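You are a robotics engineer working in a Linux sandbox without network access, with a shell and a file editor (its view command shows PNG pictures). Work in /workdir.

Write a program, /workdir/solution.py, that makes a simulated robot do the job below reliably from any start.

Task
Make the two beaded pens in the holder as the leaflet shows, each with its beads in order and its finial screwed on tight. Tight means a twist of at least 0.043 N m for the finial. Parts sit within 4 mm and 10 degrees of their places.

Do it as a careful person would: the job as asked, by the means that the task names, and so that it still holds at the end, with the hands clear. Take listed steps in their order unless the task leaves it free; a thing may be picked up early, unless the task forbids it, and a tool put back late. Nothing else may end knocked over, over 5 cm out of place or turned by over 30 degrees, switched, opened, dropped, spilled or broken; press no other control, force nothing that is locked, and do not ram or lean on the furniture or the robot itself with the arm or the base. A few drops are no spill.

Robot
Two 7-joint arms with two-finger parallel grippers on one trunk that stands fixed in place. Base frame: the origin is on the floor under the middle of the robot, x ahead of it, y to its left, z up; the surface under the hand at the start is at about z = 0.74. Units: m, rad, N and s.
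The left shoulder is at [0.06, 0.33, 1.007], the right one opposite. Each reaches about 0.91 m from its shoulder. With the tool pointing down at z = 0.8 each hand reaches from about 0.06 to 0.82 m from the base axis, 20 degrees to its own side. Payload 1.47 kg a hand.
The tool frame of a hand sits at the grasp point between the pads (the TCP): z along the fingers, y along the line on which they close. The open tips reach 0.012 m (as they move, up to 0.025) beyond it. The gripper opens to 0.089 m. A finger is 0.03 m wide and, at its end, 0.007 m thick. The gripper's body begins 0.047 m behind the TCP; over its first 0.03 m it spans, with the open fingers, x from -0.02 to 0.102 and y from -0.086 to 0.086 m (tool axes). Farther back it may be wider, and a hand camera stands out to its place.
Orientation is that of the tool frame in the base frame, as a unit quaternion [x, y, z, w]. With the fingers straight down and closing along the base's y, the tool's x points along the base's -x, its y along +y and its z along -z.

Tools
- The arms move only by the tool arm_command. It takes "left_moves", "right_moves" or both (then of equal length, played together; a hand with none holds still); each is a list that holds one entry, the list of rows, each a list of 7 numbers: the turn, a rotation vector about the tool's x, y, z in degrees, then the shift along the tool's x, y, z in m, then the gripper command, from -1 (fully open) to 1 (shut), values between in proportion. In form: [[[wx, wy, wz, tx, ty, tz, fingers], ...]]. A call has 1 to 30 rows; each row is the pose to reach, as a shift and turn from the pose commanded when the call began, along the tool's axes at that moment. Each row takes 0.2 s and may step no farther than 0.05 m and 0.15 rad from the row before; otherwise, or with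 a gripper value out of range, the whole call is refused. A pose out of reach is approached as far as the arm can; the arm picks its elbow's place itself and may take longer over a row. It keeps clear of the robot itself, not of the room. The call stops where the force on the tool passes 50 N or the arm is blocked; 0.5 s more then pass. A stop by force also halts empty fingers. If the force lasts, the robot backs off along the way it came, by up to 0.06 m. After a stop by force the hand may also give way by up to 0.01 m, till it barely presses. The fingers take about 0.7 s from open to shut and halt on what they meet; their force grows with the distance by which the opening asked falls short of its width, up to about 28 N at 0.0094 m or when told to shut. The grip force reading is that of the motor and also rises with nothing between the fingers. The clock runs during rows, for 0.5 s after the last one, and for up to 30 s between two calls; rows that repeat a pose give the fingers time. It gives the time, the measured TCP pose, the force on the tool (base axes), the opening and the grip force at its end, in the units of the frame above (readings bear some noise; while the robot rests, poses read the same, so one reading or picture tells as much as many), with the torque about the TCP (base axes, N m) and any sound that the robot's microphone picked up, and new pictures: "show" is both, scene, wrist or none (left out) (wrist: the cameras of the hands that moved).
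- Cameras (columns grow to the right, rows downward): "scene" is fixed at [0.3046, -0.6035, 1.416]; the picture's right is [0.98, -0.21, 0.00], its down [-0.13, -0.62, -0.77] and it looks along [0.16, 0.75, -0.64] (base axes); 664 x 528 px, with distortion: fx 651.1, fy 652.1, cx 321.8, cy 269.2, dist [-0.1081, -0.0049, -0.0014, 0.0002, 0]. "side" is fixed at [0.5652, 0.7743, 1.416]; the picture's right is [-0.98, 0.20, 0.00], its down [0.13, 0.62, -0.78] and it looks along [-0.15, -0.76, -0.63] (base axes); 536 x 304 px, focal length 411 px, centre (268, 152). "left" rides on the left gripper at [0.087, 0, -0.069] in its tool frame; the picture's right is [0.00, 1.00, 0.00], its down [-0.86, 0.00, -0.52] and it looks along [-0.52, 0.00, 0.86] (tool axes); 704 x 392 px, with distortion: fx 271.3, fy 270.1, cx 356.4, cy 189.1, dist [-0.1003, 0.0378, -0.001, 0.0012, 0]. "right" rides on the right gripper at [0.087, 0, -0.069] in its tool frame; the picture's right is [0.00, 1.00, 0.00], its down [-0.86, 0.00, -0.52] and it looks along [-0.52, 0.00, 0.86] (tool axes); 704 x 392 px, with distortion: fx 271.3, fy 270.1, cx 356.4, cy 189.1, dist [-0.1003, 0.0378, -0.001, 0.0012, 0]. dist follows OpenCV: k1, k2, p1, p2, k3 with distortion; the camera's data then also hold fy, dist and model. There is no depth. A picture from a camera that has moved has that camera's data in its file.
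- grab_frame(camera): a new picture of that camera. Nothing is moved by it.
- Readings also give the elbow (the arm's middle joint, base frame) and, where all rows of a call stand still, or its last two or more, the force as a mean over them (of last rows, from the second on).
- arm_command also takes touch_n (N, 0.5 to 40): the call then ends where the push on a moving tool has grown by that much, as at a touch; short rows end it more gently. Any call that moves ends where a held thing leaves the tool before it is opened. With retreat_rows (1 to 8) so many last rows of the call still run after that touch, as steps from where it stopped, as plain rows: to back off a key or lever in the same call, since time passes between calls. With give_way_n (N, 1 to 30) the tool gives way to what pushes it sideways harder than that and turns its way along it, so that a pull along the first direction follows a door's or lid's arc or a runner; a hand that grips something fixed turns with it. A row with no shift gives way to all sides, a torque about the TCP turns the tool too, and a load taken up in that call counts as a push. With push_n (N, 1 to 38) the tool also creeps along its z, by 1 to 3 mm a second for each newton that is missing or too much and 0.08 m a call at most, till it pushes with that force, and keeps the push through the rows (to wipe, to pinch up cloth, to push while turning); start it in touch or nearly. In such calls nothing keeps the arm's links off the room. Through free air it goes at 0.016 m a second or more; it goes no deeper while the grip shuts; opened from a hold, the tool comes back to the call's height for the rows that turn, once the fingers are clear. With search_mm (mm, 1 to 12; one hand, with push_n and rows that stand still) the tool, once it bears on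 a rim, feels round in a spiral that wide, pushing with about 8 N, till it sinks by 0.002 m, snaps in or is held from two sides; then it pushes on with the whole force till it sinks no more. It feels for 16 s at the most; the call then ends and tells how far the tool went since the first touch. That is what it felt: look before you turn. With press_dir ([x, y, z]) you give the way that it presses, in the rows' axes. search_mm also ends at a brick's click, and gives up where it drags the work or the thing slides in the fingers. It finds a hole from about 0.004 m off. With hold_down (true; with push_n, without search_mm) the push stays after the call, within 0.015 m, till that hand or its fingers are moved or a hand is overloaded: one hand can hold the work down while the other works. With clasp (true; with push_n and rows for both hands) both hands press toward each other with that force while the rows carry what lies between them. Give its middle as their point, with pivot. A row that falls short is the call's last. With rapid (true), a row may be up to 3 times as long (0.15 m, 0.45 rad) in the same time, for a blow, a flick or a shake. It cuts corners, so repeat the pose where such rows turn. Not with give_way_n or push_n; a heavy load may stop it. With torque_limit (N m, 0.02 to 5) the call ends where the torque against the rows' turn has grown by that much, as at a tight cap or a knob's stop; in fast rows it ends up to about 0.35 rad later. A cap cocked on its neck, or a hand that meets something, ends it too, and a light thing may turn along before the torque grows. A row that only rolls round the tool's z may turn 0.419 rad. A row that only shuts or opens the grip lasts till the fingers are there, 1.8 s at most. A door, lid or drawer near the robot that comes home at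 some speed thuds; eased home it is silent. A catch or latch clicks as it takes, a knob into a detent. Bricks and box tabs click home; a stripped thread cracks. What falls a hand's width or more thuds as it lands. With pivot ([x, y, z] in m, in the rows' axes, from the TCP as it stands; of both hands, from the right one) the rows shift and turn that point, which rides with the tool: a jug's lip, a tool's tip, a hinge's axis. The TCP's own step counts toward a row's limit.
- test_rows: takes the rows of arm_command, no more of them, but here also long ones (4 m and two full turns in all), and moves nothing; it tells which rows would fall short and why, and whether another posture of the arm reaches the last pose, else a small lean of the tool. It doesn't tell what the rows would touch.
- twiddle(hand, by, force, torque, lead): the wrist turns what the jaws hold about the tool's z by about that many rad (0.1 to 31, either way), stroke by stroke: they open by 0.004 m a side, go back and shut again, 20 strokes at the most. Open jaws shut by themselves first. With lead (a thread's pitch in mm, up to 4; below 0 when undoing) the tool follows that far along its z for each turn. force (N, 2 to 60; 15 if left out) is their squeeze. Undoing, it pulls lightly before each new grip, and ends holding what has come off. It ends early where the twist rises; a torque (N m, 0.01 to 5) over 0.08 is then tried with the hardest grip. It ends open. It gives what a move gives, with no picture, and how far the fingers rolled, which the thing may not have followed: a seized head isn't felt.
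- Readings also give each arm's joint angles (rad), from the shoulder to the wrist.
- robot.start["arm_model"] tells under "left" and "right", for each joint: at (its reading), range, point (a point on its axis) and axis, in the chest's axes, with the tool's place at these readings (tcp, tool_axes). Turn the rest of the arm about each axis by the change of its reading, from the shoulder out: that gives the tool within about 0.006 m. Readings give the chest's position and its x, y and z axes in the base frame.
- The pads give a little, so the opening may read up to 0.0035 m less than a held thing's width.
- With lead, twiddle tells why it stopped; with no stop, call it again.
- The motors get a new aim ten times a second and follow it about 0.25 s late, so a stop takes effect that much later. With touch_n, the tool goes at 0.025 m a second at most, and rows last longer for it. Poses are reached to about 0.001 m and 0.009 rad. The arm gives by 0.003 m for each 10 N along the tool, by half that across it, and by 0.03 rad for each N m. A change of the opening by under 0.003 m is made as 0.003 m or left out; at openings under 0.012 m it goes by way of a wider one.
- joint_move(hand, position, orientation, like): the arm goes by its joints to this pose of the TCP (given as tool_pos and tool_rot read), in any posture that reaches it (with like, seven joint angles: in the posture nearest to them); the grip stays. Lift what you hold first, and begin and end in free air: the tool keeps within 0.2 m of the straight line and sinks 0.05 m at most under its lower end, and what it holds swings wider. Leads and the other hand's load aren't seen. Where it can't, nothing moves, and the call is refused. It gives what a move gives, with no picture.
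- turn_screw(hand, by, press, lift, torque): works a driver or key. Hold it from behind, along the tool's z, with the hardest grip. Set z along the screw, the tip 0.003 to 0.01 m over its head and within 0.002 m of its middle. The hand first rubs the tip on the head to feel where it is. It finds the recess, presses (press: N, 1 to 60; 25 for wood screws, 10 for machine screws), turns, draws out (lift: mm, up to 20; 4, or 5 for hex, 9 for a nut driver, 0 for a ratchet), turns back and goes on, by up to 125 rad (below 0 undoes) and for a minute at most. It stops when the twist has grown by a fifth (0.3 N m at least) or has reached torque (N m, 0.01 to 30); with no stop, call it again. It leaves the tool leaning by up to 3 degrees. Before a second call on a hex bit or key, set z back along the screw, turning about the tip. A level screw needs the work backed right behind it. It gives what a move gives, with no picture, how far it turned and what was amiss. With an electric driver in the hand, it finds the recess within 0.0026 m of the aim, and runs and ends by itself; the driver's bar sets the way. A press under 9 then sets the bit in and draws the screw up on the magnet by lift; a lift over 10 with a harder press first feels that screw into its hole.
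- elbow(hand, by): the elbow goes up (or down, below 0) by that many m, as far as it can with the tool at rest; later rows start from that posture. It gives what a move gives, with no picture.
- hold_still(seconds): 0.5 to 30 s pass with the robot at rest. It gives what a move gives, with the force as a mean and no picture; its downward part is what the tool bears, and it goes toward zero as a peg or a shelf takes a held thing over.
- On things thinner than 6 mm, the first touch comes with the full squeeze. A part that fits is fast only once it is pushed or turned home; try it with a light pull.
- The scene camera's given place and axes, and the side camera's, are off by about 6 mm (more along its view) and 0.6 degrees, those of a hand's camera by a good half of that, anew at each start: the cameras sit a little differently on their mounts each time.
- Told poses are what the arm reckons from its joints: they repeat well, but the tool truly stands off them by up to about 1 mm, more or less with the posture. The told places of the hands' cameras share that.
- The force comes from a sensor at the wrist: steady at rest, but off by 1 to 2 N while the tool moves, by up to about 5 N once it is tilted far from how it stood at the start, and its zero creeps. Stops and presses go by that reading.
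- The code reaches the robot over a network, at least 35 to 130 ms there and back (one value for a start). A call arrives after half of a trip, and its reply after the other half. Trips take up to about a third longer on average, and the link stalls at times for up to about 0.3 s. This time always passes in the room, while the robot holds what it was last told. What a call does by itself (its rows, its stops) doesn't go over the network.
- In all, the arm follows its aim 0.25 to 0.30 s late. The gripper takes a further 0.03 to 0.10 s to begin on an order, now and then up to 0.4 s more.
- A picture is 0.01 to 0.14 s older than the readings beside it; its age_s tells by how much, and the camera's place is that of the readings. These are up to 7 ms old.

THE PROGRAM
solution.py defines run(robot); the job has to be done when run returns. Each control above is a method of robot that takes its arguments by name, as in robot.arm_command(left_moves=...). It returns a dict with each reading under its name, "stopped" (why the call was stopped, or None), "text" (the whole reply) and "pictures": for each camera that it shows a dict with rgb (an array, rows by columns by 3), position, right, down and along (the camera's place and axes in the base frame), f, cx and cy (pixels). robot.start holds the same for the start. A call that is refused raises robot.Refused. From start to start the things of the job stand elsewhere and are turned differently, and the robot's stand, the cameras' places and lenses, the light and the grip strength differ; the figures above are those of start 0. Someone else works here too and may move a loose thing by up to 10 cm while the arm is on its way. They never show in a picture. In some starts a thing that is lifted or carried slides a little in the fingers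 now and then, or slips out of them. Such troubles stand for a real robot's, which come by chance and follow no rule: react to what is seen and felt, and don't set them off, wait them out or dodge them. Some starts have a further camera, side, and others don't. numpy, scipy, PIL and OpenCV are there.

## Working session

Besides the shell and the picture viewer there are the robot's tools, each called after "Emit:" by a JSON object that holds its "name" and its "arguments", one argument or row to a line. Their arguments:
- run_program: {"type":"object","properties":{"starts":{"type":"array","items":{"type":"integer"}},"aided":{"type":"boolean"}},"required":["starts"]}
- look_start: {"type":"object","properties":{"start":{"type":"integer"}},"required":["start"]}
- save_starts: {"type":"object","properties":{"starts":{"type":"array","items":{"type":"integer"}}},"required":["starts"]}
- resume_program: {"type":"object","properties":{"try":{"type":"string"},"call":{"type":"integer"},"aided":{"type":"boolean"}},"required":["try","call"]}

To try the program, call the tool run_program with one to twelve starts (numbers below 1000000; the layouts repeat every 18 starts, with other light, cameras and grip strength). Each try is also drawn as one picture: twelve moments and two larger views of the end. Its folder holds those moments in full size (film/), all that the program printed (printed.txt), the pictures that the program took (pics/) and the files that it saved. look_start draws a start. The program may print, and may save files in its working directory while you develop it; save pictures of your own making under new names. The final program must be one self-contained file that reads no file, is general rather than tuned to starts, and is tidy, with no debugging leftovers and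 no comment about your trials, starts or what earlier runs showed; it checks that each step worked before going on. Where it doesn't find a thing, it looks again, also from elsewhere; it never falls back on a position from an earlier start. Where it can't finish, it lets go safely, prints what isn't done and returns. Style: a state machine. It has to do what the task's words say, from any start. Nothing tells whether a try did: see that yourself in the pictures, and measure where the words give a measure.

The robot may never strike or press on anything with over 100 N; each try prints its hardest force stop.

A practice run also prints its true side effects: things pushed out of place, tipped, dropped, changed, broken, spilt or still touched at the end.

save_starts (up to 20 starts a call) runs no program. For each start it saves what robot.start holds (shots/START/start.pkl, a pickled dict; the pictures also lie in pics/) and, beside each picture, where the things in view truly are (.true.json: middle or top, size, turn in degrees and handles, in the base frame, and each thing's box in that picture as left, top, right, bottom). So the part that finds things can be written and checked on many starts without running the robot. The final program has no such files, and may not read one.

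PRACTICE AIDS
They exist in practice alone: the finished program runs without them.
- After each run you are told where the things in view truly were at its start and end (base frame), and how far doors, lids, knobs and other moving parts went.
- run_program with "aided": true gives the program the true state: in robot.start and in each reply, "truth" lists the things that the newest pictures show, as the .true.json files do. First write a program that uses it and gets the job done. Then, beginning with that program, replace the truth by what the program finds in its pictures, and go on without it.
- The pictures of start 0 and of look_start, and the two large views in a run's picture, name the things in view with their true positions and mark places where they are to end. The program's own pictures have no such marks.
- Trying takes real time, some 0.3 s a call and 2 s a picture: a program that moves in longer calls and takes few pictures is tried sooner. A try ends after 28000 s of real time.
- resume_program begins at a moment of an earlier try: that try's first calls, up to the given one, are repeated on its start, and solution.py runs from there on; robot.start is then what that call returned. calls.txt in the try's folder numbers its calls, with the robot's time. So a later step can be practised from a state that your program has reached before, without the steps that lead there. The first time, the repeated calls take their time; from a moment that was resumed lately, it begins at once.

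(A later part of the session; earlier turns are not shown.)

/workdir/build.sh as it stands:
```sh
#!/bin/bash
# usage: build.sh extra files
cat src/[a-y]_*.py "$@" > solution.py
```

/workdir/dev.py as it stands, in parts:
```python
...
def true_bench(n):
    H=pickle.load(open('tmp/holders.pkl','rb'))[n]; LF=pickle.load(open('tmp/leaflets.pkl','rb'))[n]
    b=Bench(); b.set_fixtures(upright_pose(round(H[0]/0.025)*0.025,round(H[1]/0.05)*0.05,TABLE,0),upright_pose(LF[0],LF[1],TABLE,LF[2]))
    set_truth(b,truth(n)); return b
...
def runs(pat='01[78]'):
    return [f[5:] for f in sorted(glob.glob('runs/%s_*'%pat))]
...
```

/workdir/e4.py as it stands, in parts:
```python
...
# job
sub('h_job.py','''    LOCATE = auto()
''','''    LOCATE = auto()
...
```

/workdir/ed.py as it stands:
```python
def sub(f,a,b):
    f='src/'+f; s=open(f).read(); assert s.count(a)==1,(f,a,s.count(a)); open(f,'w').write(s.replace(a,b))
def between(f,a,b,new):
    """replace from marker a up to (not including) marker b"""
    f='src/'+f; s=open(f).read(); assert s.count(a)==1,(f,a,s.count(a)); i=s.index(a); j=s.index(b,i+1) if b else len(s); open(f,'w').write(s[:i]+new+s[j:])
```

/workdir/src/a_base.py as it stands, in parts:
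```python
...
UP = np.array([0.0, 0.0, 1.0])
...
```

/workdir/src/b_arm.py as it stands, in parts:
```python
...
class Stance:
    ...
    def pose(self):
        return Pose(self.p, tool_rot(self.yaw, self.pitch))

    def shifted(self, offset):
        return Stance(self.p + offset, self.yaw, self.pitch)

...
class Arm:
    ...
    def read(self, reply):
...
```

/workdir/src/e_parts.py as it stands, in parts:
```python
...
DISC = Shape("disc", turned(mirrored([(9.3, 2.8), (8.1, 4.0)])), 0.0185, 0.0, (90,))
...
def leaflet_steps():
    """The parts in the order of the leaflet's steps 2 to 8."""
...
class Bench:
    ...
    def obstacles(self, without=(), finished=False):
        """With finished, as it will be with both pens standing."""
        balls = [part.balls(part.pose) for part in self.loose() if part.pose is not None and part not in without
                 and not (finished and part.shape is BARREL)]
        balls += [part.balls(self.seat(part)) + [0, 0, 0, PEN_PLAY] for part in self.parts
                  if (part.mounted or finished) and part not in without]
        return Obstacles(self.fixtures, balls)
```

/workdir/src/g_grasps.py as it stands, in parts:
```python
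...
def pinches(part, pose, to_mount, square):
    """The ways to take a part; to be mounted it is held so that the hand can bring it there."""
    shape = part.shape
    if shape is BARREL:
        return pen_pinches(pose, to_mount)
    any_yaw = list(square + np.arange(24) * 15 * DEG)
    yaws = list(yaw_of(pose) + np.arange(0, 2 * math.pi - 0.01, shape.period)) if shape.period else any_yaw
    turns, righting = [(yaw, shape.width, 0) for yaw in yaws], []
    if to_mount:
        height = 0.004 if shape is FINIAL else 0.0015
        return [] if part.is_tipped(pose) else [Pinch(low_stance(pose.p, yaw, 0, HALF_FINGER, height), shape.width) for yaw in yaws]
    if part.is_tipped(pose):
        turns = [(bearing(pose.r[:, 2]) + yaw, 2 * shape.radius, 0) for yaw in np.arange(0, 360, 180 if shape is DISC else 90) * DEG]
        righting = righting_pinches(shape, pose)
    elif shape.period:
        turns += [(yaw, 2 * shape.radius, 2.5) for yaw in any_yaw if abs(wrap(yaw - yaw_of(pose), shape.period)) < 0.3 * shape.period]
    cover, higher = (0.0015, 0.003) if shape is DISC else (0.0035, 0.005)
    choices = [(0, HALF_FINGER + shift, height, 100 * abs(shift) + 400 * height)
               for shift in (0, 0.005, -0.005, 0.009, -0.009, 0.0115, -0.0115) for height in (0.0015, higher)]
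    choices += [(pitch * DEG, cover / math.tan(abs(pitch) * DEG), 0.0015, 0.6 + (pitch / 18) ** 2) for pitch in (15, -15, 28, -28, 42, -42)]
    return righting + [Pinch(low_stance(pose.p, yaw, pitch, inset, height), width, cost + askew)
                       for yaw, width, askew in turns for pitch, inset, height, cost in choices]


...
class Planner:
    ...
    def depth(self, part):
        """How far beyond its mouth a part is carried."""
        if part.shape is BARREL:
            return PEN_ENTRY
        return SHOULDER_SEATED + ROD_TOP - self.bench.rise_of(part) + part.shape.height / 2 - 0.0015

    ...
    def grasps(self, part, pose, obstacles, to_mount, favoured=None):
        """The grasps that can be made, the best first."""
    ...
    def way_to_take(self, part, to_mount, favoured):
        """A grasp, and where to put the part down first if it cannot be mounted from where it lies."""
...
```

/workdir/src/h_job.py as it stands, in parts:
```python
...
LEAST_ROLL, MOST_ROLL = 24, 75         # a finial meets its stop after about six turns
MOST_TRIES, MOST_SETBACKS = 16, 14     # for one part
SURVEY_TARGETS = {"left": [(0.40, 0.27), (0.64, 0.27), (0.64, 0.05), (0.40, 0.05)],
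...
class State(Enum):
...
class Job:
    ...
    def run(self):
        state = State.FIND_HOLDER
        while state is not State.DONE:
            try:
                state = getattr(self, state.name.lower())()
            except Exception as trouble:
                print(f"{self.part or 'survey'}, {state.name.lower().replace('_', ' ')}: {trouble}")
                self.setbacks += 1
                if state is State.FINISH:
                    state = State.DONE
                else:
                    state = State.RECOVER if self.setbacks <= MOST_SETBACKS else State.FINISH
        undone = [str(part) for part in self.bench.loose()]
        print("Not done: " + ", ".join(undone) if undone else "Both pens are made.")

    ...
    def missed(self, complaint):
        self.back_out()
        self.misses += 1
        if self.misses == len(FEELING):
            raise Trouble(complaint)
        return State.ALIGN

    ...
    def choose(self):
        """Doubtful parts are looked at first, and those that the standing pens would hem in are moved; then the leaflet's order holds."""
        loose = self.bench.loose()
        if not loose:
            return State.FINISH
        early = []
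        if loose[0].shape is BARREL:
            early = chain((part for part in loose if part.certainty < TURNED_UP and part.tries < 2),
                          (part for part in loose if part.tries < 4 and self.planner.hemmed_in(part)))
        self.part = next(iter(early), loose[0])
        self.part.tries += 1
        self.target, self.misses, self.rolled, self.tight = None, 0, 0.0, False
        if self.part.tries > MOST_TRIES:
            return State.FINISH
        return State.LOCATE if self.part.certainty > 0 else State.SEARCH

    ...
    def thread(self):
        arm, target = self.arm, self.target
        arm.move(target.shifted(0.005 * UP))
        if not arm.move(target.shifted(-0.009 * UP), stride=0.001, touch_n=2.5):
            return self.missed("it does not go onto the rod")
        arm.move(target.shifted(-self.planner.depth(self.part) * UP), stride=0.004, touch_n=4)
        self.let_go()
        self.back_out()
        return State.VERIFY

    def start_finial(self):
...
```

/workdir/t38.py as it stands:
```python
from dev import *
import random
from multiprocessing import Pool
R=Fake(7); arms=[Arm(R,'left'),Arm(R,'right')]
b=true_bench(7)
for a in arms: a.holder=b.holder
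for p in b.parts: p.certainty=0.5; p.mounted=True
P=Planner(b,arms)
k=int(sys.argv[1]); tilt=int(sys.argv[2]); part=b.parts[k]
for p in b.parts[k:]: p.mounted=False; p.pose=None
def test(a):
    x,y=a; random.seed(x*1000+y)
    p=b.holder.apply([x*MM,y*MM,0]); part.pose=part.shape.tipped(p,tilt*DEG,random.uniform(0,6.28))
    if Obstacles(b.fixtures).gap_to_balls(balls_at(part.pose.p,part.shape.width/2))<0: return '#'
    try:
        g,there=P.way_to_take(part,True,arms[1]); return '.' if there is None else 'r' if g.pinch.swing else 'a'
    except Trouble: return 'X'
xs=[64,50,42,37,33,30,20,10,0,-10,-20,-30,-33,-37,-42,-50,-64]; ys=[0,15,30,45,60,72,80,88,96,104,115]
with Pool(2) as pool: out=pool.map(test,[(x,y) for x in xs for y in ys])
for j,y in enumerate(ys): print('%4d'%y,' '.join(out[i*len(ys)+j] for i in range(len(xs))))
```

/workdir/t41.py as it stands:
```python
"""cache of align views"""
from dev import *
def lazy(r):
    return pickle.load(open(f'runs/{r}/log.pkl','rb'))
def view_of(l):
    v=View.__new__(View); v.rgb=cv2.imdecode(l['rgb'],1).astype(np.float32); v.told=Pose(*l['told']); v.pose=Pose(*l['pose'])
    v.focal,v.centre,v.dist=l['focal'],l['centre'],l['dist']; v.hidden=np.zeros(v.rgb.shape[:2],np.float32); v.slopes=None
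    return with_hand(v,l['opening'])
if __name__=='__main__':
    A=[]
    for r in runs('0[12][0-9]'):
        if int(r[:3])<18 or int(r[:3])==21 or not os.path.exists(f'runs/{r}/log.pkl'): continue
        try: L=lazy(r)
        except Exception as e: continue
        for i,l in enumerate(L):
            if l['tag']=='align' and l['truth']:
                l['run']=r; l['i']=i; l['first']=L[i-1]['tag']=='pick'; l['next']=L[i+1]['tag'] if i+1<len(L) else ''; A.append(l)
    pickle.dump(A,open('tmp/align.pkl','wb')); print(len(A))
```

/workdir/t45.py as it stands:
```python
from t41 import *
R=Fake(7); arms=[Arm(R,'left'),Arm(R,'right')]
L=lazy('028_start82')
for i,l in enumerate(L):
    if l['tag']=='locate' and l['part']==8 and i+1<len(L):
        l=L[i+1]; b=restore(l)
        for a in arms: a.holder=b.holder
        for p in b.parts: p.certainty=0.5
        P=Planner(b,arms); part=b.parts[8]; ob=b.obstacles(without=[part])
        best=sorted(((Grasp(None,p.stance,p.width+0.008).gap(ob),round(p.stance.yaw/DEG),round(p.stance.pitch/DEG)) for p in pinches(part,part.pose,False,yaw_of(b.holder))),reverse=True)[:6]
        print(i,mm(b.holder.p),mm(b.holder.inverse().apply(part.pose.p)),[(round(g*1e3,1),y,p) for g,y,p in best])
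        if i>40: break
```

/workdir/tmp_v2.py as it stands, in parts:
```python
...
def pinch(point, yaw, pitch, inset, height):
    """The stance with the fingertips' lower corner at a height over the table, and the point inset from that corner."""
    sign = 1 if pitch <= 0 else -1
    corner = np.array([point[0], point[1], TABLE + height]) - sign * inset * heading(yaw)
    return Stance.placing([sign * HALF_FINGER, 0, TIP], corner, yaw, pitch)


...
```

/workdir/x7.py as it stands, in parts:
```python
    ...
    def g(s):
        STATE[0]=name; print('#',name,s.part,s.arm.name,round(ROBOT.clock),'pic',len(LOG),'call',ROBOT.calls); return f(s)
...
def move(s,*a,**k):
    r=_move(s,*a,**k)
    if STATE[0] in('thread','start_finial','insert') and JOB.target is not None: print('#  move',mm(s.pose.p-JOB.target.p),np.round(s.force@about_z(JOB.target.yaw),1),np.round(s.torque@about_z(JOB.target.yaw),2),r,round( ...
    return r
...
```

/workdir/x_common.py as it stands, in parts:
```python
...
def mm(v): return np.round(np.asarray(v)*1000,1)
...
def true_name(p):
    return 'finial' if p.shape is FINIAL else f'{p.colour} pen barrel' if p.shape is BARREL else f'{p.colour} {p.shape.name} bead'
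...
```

```bash
cd /workdir; cat > t46.py <<'E'
from t41 import *
out=[]
for r in runs('0[12][0-9]'):
    if int(r[:3])<17 or int(r[:3]) in(21,23,27) or not os.path.exists(f'runs/{r}/log.pkl'): continue
    try: L=lazy(r)
    except Exception: continue
    last={}; touched=set(); H=None; moves=[]
    hs=[l['holder'][0] for l in L if l.get('holder')]
    if not hs: continue
    H=np.array([round(hs[-1][0]/0.025)*0.025,round(hs[-1][1]/0.05)*0.05]); names=[true_name(p) for p in leaflet_steps()]
    for i,l in enumerate(L):
        for t in l['truth'] or []:
            n=t['name']; c=np.array(t['centre'])
            if n not in names or n=='finial' or 'pen' in n: continue
            if n in last and n not in touched and np.linalg.norm(c-last[n])>0.012 and c[2]<0.75:
                d=np.linalg.norm(np.maximum(np.abs(c[:2]-H)-[0.022,0.07],0))
                moves.append((n[:9],round(l['clock']),sum(l['mounted']),round(np.linalg.norm(c-last[n])*1e3),round(d*1e3)))
            last[n]=c
        if l['tag']=='pick' and (i+1<len(L)) and L[i+1]['tag'] in('align','locate'): touched.add(names[l['part']])
    print(r,moves) if moves else None
    out.append(moves)
print(len(out),sum(map(len,out)))
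D=[]
for n in range(18):
    b=true_bench(n)
    D+=[(round(np.linalg.norm(np.maximum(np.abs(p.pose.p[:2]-b.holder.p[:2])-[0.022,0.07],0))*1e3),n,*mm(p.pose.p-b.holder.p)[:2].round().tolist()) for p in b.parts[2:]]
print(sorted(D)[:16])
E
timeout 500 python t46.py
```

```text
017_start1 [('yellow cu', 108, 0, 45, 79)]
017_start5 [('white dis', 120, 0, 45, 93)]
018_start10 [('teal disc', 98, 0, 45, 74), ('purple he', 123, 0, 46, 92)]
018_start11 [('black dis', 96, 0, 45, 115), ('green cub', 195, 2, 46, 170), ('orange he', 338, 7, 45, 266), ('teal disc', 389, 8, 44, 110)]
018_start16 [('green cub', 97, 0, 45, 81), ('black dis', 116, 0, 46, 90), ('purple he', 405, 10, 45, 211)]
018_start3 [('pink disc', 99, 0, 45, 70)]
018_start8 [('black dis', 101, 0, 46, 81), ('white dis', 122, 0, 45, 146), ('orange he', 142, 0, 45, 86), ('white dis', 332, 5, 21, 156)]
024_start60 [('black dis', 255, 4, 152, 157), ('blue roun', 355, 6, 296, 123)]
024_start61 [('green cub', 216, 2, 415, 201), ('red round', 293, 3, 126, 131), ('black dis', 426, 4, 130, 213), ('white dis', 501, 5, 311, 164), ('pink disc', 652, 9, 318, 188), ('purple he', 771, 10, 313, 146)]
025_start61 [('red round', 304, 3, 252, 176), ('black dis', 541, 4, 108, 147), ('pink disc', 714, 9, 268, 180), ('purple he', 843, 10, 450, 59), ('yellow cu', 1028, 11, 153, 121)]
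025_start62 [('blue roun', 365, 6, 77, 134), ('pink disc', 549, 9, 93, 185), ('purple he', 670, 10, 206, 33)]
025_start63 [('green cub', 422, 2, 286, 88), ('orange he', 696, 7, 219, 163), ('pink disc', 859, 9, 247, 64), ('purple he', 977, 10, 448, 306)]
025_start64 [('green cub', 300, 2, 352, 222), ('white dis', 471, 5, 225, 196), ('blue roun', 549, 6, 475, 225), ('pink disc', 747, 9, 774, 288)]
028_start80 [('white dis', 130, 0, 169, 109)]
61 41
[(10, 10, -22.0, -80.0), (11, 5, 33.0, 33.0), (11, 8, 33.0, -30.0), (24, 3, 46.0, -65.0), (29, 13, 51.0, 74.0), (30, 9, 43.0, 92.0), (32, 3, 40.0, 97.0), (32, 11, -54.0, 38.0), (34, 8, -52.0, 87.0), (35, 14, 57.0, 2.0), (36, 2, -57.0, 79.0), (37, 7, -59.0, -17.0), (38, 1, -49.0, -97.0), (38, 1, 60.0, -24.0), (39, 10, -41.0, 104.0), (39, 12, 61.0, -53.0)]
```

```bash
cd /workdir; grep -H "^moved" runs/0{19,20,22,26,28}_*/out.txt | awk -F'[][]' '{split($2,a," "); if (a[1]*a[1]+a[2]*a[2]>150) print}' | cut -c1-110 | head -40; python - <<'E'
s=open('t38.py').read()
s=s.replace("for p in b.parts[k:]: p.mounted=False; p.pose=None","for p in b.parts[int(sys.argv[3]):]: p.mounted=False; p.pose=None")
s=s.replace("xs=[64,50,42,37,33,30,20,10,0,-10,-20,-30,-33,-37,-42,-50,-64]; ys=[0,15,30,45,60,72,80,88,96,104,115]","xs=[-37,-34,-32,-30,-28,-26,-24,-22,-20,-18,-16,-14,-12,-8,-4,0]; ys=[0,60,70,74,77,80,83,86,90,94,98,102]")
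s=s.replace("P.way_to_take(part,True,arms[1]); return '.' if there is None else 'r' if g.pinch.swing else 'a'","next(P.grasps(part,part.pose,b.obstacles(without=[part]),False),None),0; return 'X' if g is None else 'a'")
open('t47.py','w').write(s)
E
sed -i 's/(0.0015, 0.003) if shape is DISC/(0.0015, 0.0035) if shape is DISC/' src/g_grasps.py; time timeout 500 python t47.py 8 0 0
```

```text
runs/020_start19/out.txt:moved teal barrel (right pen) [ 21. -62.] 0.73 locate
runs/020_start24/out.txt:moved chrome finial (left pen) [32. 31.] 0.31 search
runs/022_start35/out.txt:moved chrome finial (right pen) [ 79. -41.] 0.68 locate
runs/026_start67/out.txt:moved pink disc (left pen) [ 8. 22.] 0.85 locate
runs/026_start73/out.txt:moved red round (left pen) [-97.  41.] 0.62 search
runs/026_start76/out.txt:moved chrome finial (right pen) [-71. -41.] 0.58 locate
runs/026_start76/out.txt:moved chrome finial (left pen) [71. 44.] 0.65 locate
runs/026_start76/out.txt:moved chrome finial (right pen) [71. 43.] 0.67 pick
runs/026_start76/out.txt:moved chrome finial (left pen) [-71. -45.] 0.72 locate
runs/028_start80/out.txt:moved white disc (left pen) [36. 53.] 0.79 search
runs/028_start85/out.txt:moved chrome finial (right pen) [-122.   28.] 0.33 locate
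runs/028_start85/out.txt:moved chrome finial (right pen) [119. -33.] 0.64 locate
   0 a a a # # # # # # # # # # # # #
  60 a a a # # # # # # # # # # # # #
  70 a a a # # # # # # # # # # # # #
  74 a a a # # # # # # # # # # # # #
  77 a a a a # # # # # # # # # # # #
  80 a a a a a a a a X # # # # # # #
  83 a a a a a a a a a # # # # # # #
  86 a a a a a a a a a # # # # # # #
  90 a a a a a a a a a # # # # # # #
  94 a a a a a a a a a # # # # # # #
  98 a a a a a a a a a a # # # # # #
 102 a a a a a a a a a a a a a a a a
real	0m52.001s
user	1m36.261s
sys	0m0.148s
```

```bash
cd /workdir; cat > t48.py <<'E'
import glob,re,sys,numpy as np
rows=[]
for f in sorted(glob.glob('runs/%s_*/out.txt'%sys.argv[1])):
    cur=None
    for l in open(f):
        if l.startswith('# '+'thread'): cur=[f[5:17],l.split()[2:4],[]]; rows.append(cur)
        elif l.startswith('#  move') and cur is not None:
            v=[float(x) for x in re.findall(r'-?\d+\.?\d*',l)]; cur[2].append(v+['True' in l])
        elif l.startswith('# '): cur=None
full=[r for r in rows if len(r[2])==4]
D=np.array([[*(np.array(r[2][2][3:6])-r[2][0][3:6]),r[2][2][2]+r[2][2][9],r[2][2][10]] for r in full])
print(len(rows),len(full),D.mean(0).round(2),D.std(0).round(2),'lateral pct',np.percentile(np.linalg.norm(D[:,:2],axis=1),[50,90,99,100]).round(1))
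for r,d in zip(full,D):
    if np.linalg.norm(d[:2])>1.6 or d[3]>2.5: print(r[0],r[1],d.round(1))
for r in rows:
    if len(r[2])!=4: print(r[0],r[1],r[2][1][:6])
E
python t48.py 028; grep -n -B4 -A3 "left the tool" runs/028_start80/out.txt | cut -c1-140 | head -12
```

```text
120 116 [-0.   -0.03 -0.01 -0.16  1.  ] [0.29 0.34 0.29 0.34 0.  ] lateral pct [0.3 0.6 1.4 1.6]
028_start87/ ['pink', 'disc'] [-0.1 -1.6  0.3 -0.2  1. ]
028_start77/ ['purple', 'hexagon'] [-0.0, -0.6, -0.2, 0.2, 0.2, 1.0]
028_start85/ ['yellow', 'cube'] [-0.8, 0.3, 0.5, -0.2, 0.5, 0.3]
028_start85/ ['yellow', 'cube'] [0.8, 0.3, 0.3, 0.1, -0.1, 0.3]
028_start87/ ['purple', 'hexagon'] [-0.8, 0.8, -5.4, 1.9, -0.2, 0.6]
11-# choose black disc (right pen) right 111 pic 20 call 59
12-# locate white disc (left pen) right 111 pic 20 call 59
13-# pick white disc (left pen) right 114 pic 21 call 61
14-# set_aside white disc (left pen) right 124 pic 22 call 67
15:   [arm_command stopped: stopped in row 8 (right hand): the held thing left the tool; the commanded pose is now the measured one]
16:white disc (left pen), set aside: the right hand did not arrive (stopped in row 8 (right hand): the held thing left the tool; the command
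17-# recover white disc (left pen) right 126 pic 22 call 68
18-# choose white disc (left pen) right 127 pic 22 call 69
19-# search white disc (left pen) right 127 pic 22 call 69
```

```bash
cd /workdir; python - <<'E'
from ed import *
sub('g_grasps.py','''    cover, higher = (0.0015, 0.0035) if shape is DISC else (0.0035, 0.005)
''','''    cover, heights = (0.0018, (0.0015, 0.0035, 0.0043)) if shape is DISC else (0.0035, (0.0015, 0.005, 0.0065))
''')
sub('g_grasps.py','for height in (0.0015, higher)]','for height in heights]')
sub('h_job.py','''        arm.move(target.shifted(0.005 * UP))
        if not arm.move(target.shifted(-0.009 * UP), stride=0.001, touch_n=2.5):
            return self.missed("it does not go onto the rod")
        arm.move(target.shifted(-self.planner.depth(self.part) * UP), stride=0.004, touch_n=4)
''','''        arm.move(target.shifted(0.005 * UP))
        in_free_air = arm.force
        if not arm.move(target.shifted(-0.009 * UP), stride=0.001, touch_n=2.5):
            return self.missed("it does not go onto the rod")
        arm.move(target.shifted(-self.planner.depth(self.part) * UP), stride=0.004, touch_n=4)
        if np.linalg.norm((arm.force - in_free_air)[:2]) > MOST_SIDE_FORCE:
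            return self.missed("it slides down beside the rod")
''')
sub('h_job.py','''MOST_TRIES, MOST_SETBACKS''','''MOST_SIDE_FORCE = 2.2                  # on a bead that has the rod in its hole
MOST_TRIES, MOST_SETBACKS''')
sub('h_job.py','''                    state = State.RECOVER if self.setbacks <= MOST_SETBACKS else State.FINISH
''','''                    state = State.RECOVER if self.setbacks <= MOST_SETBACKS + 3 else State.FINISH
''')
sub('h_job.py','''        if self.part.tries > MOST_TRIES:
''','''        if self.part.tries > MOST_TRIES or self.setbacks > MOST_SETBACKS:
''')
E
python t45.py; cat src/c_holder.py
```

```text
18 [624.9 -99.2 740.3] [-21.8 -80.8   3.7] [(2.1, 225, 0), (2.1, 45, 0), (1.3, 225, 0), (1.3, 45, 0), (0.7, 30, 0), (0.7, 210, 0)]
19 [624.9 -99.2 740.3] [-21.8 -80.1   3.7] [(2.1, 225, 0), (2.1, 45, 0), (1.3, 225, 0), (1.3, 45, 0), (0.5, 30, 0), (0.5, 210, 0)]
20 [624.9 -99.2 740.3] [-22.1 -80.1   3.7] [(2.1, 225, 0), (2.1, 45, 0), (1.3, 225, 0), (1.3, 45, 0), (0.7, 30, 0), (0.7, 210, 0)]
21 [624.9 -99.2 740.3] [-21.9 -80.3   3.7] [(2.1, 225, 0), (2.1, 45, 0), (1.3, 225, 0), (1.3, 45, 0), (0.6, 30, 0), (0.6, 210, 0)]
56 [624.9 -99.2 740.3] [-21.9 -80.4   3.7] [(-0.1, 225, 42), (-0.1, 195, 42), (-0.1, 180, 42), (-0.1, 45, -28), (-0.1, 45, -42), (-0.1, 30, -28)]


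# ---------------------------------------------------------------- fitting models to edges

def loop_samples(view, loop, step, trim=2.0):
    """Points along a convex loop as (ends, share), with their pixels and outward normals."""
    corners = view.project(loop)
    ends, shares = [], []
    for i in range(len(loop)):
        j = (i + 1) % len(loop)
        length = max(np.linalg.norm(corners[j] - corners[i]), 1e-6)
        count = max(int((length - 2 * trim) / step), 1)
        margin = min(trim / length, 0.4)
        ends += [(i, j)] * count
        shares += list(margin + (1 - 2 * margin) * (np.arange(count) + 0.5) / count)
    ends, shares = np.array(ends), np.array(shares)[:, None]
    points = between(loop, ends, shares)
    pixels = view.project(points)
    along = unit(view.project(points + 0.01 * (loop[ends[:, 1]] - loop[ends[:, 0]])) - pixels)
    normals = np.stack([along[:, 1], -along[:, 0]], 1)
    normals *= np.sign(((pixels - corners.mean(0)) * normals).sum(1))[:, None]
    return ends, shares, pixels, normals


def between(points, ends, shares):
    return points[ends[:, 0]] * (1 - shares) + points[ends[:, 1]] * shares


def silhouette(view, points):
    return cv2.convexHull(view.project(points).astype(np.float32), returnPoints=False).ravel()


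def steepest_fall(view, feature, pixels, normals, reach):
    """Along each normal: where the feature falls most steeply, and how steeply."""
    steps = np.arange(-reach - 2, reach + 2.01, 0.5)
    profile = view.sample(pixels[:, None] + normals[:, None] * steps[:, None], feature)
    fall = -2 * ndimage.gaussian_filter1d(profile, 1.5, axis=1, order=1)[:, 3:-3]
    best = fall.argmax(1)
    at, rows = np.clip(best, 1, fall.shape[1] - 2), np.arange(len(pixels))
    before, peak, after = fall[rows, at - 1], fall[rows, at], fall[rows, at + 1]
    offset = steps[3:-3][at] + 0.5 * np.clip(0.5 * (before - after) / np.minimum(before - 2 * peak + after, -1e-6), -1, 1)
    return offset, np.where(best == at, peak, 0)


class EdgeSet:
    """Edges found in a view along one loop of a model's points."""

    def __init__(self, view, points, loop, feature, reach, least, step=2.0, trim=2.0):
        ends, shares, pixels, normals = loop_samples(view, points[loop], step, trim)
        offset, steepness = steepest_fall(view, feature, pixels, normals, reach)
        found = pixels + normals * offset[:, None]
        visible = view.sees(pixels) & view.sees(found + 1.5 * normals) & view.sees(found - 1.5 * normals)
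        keep = visible & (steepness > least)
        self.view, self.visible = view, int(visible.sum())
        self.ends, self.shares, self.found, self.normals = loop[ends][keep], shares[keep], found[keep], normals[keep]

    def errors(self, points):
        return ((self.view.project(between(points, self.ends, self.shares)) - self.found) * self.normals).sum(1)

    def agreeing(self, points, within=1.0):
        return int((np.abs(self.errors(points)) < within).sum())


def level_grid(centre, half_x, half_y, cell, z):
    xs = centre[0] + np.arange(-half_x, half_x, cell)
    ys = centre[1] + np.arange(-half_y, half_y, cell)
    return np.stack(np.broadcast_arrays(xs[:, None], ys[None, :], z), -1)


# ---------------------------------------------------------------- the holder

HOLDER_WIDTH, HOLDER_LENGTH, HOLDER_HEIGHT = 0.044, 0.140, 0.056
HOLE_SPACING, HOLE_WIDTH = 0.080, 0.0115
HOLDER_BOX = box_corners([-HOLDER_WIDTH / 2, -HOLDER_LENGTH / 2, 0], [HOLDER_WIDTH / 2, HOLDER_LENGTH / 2, HOLDER_HEIGHT])
HOLES = {"right": np.array([0, -HOLE_SPACING / 2, HOLDER_HEIGHT]), "left": np.array([0, HOLE_SPACING / 2, HOLDER_HEIGHT])}
HOLE_RIM = HOLE_WIDTH / 2 * np.array([[-1, -1, 0], [1, -1, 0], [1, 1, 0], [-1, 1, 0]])
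HOLDER_POINTS = np.vstack([HOLDER_BOX] + [middle + HOLE_RIM for middle in HOLES.values()])


def upright_pose(x, y, z, yaw):
    return Pose(np.array([x, y, z], float), about_z(yaw))


def yaw_of(pose):
    return math.atan2(pose.r[1, 0], pose.r[0, 0])


def woodiness(view):
    """How much warmer than the table each pixel is, from 0 to 1."""
    red, green, blue = np.moveaxis(np.log(cv2.GaussianBlur(view.rgb, (0, 0), 1.0) + 12), 2, 0)
    table = view.project(level_grid([0.5, -0.05], 0.15, 0.3, 0.02, TABLE))
    usual = np.median(view.sample(table, red - blue)[view.sees(table)])
    return np.clip((red - blue - usual - 0.2) / 0.25, 0, 1) * (green > blue)


def find_holder(views):
    """The holder's rough pose, from where the views agree on a wooden top of its size, and how well they agree."""
    cell = 0.003
    grid = level_grid([0.57, -0.05], 0.33, 0.5, cell, TABLE + HOLDER_HEIGHT)
    votes, seen = np.zeros(grid.shape[:2], np.float32), np.full(grid.shape[:2], 0.3, np.float32)
    for view in views:
        pixels = view.project(grid)
        visible = view.sees(pixels)
        votes += view.sample(pixels, woodiness(view).astype(np.float32)) * visible
        seen += visible
    votes = (votes / seen) ** 2
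    offsets = np.stack(np.broadcast_arrays(np.arange(-40, 41)[:, None], np.arange(-40, 41)[None, :], 0), -1) * cell
    best = (-1.0, None)
    for yaw in np.arange(-45, 46, 3) * DEG:
        local = np.abs(offsets @ about_z(yaw))
        beyond = np.maximum(local[..., 0] - HOLDER_WIDTH / 2, local[..., 1] - HOLDER_LENGTH / 2)
        inside, around = beyond < 0, (beyond > 0.003) & (beyond < 0.025)
        match = cv2.filter2D(votes, -1, (inside / inside.sum() - around / around.sum()).astype(np.float32))
        at = np.unravel_index(match.argmax(), match.shape)
        if match[at] > best[0]:
            best = (float(match[at]), upright_pose(*grid[at][:2], TABLE, yaw))
    return best[1], best[0]


def holder_edges(view, holder, reach, holes):
    points = holder.apply(HOLDER_POINTS)
    warmth = view.rgb[..., 0] - view.rgb[..., 2]
    edges = [EdgeSet(view, points, silhouette(view, points[:8]), warmth, reach, 3, step=5)]
    if reach < 7:
        dark = -view.rgb.mean(2)
        edges += [EdgeSet(view, points, 8 + 4 * k + np.arange(4), dark, reach, 3, step=1.5)
                  for k, side in enumerate(HOLES) if side in holes]
    return edges


def fit_holder(views, holder, mount=None, holes=tuple(HOLES), reaches=(14, 10, 6, 4, 3, 2)):
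    """The holder's pose, and the share of its edges that agree; with a mount, that camera's mount is fitted too."""
    x = np.concatenate([holder.p, [yaw_of(holder)], [] if mount is None else mount])
    level = TABLE if mount is not None else holder.p[2]

    def place(values):
        if mount is not None:
            for view in views:
                view.set_mount(values[4:])
        return upright_pose(*values[:4])

    def errors(values):
        points = place(values).apply(HOLDER_POINTS)
        priors = [np.full(25, (values[2] - level) / 0.002), values[4:7] / 0.004, values[7:] / 0.008]
        return np.concatenate([edge.errors(points) for edge in edges] + priors)

    for reach in reaches:
        pose = place(x)
        edges = [edge for view in views for edge in holder_edges(view, pose, reach, holes)]
        x = least_squares(errors, x, loss="soft_l1", f_scale=0.5, x_scale=1e-3, max_nfev=12).x
    points = place(x).apply(HOLDER_POINTS)
    share = sum(edge.agreeing(points, 1.2) for edge in edges) / max(sum(edge.visible for edge in edges), 50)
    return upright_pose(*x[:4]), x[4:], share
```

```bash
cd /workdir; ./build.sh x_common.py x7.py; python -c "import solution"
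```

```text
(no output)
```

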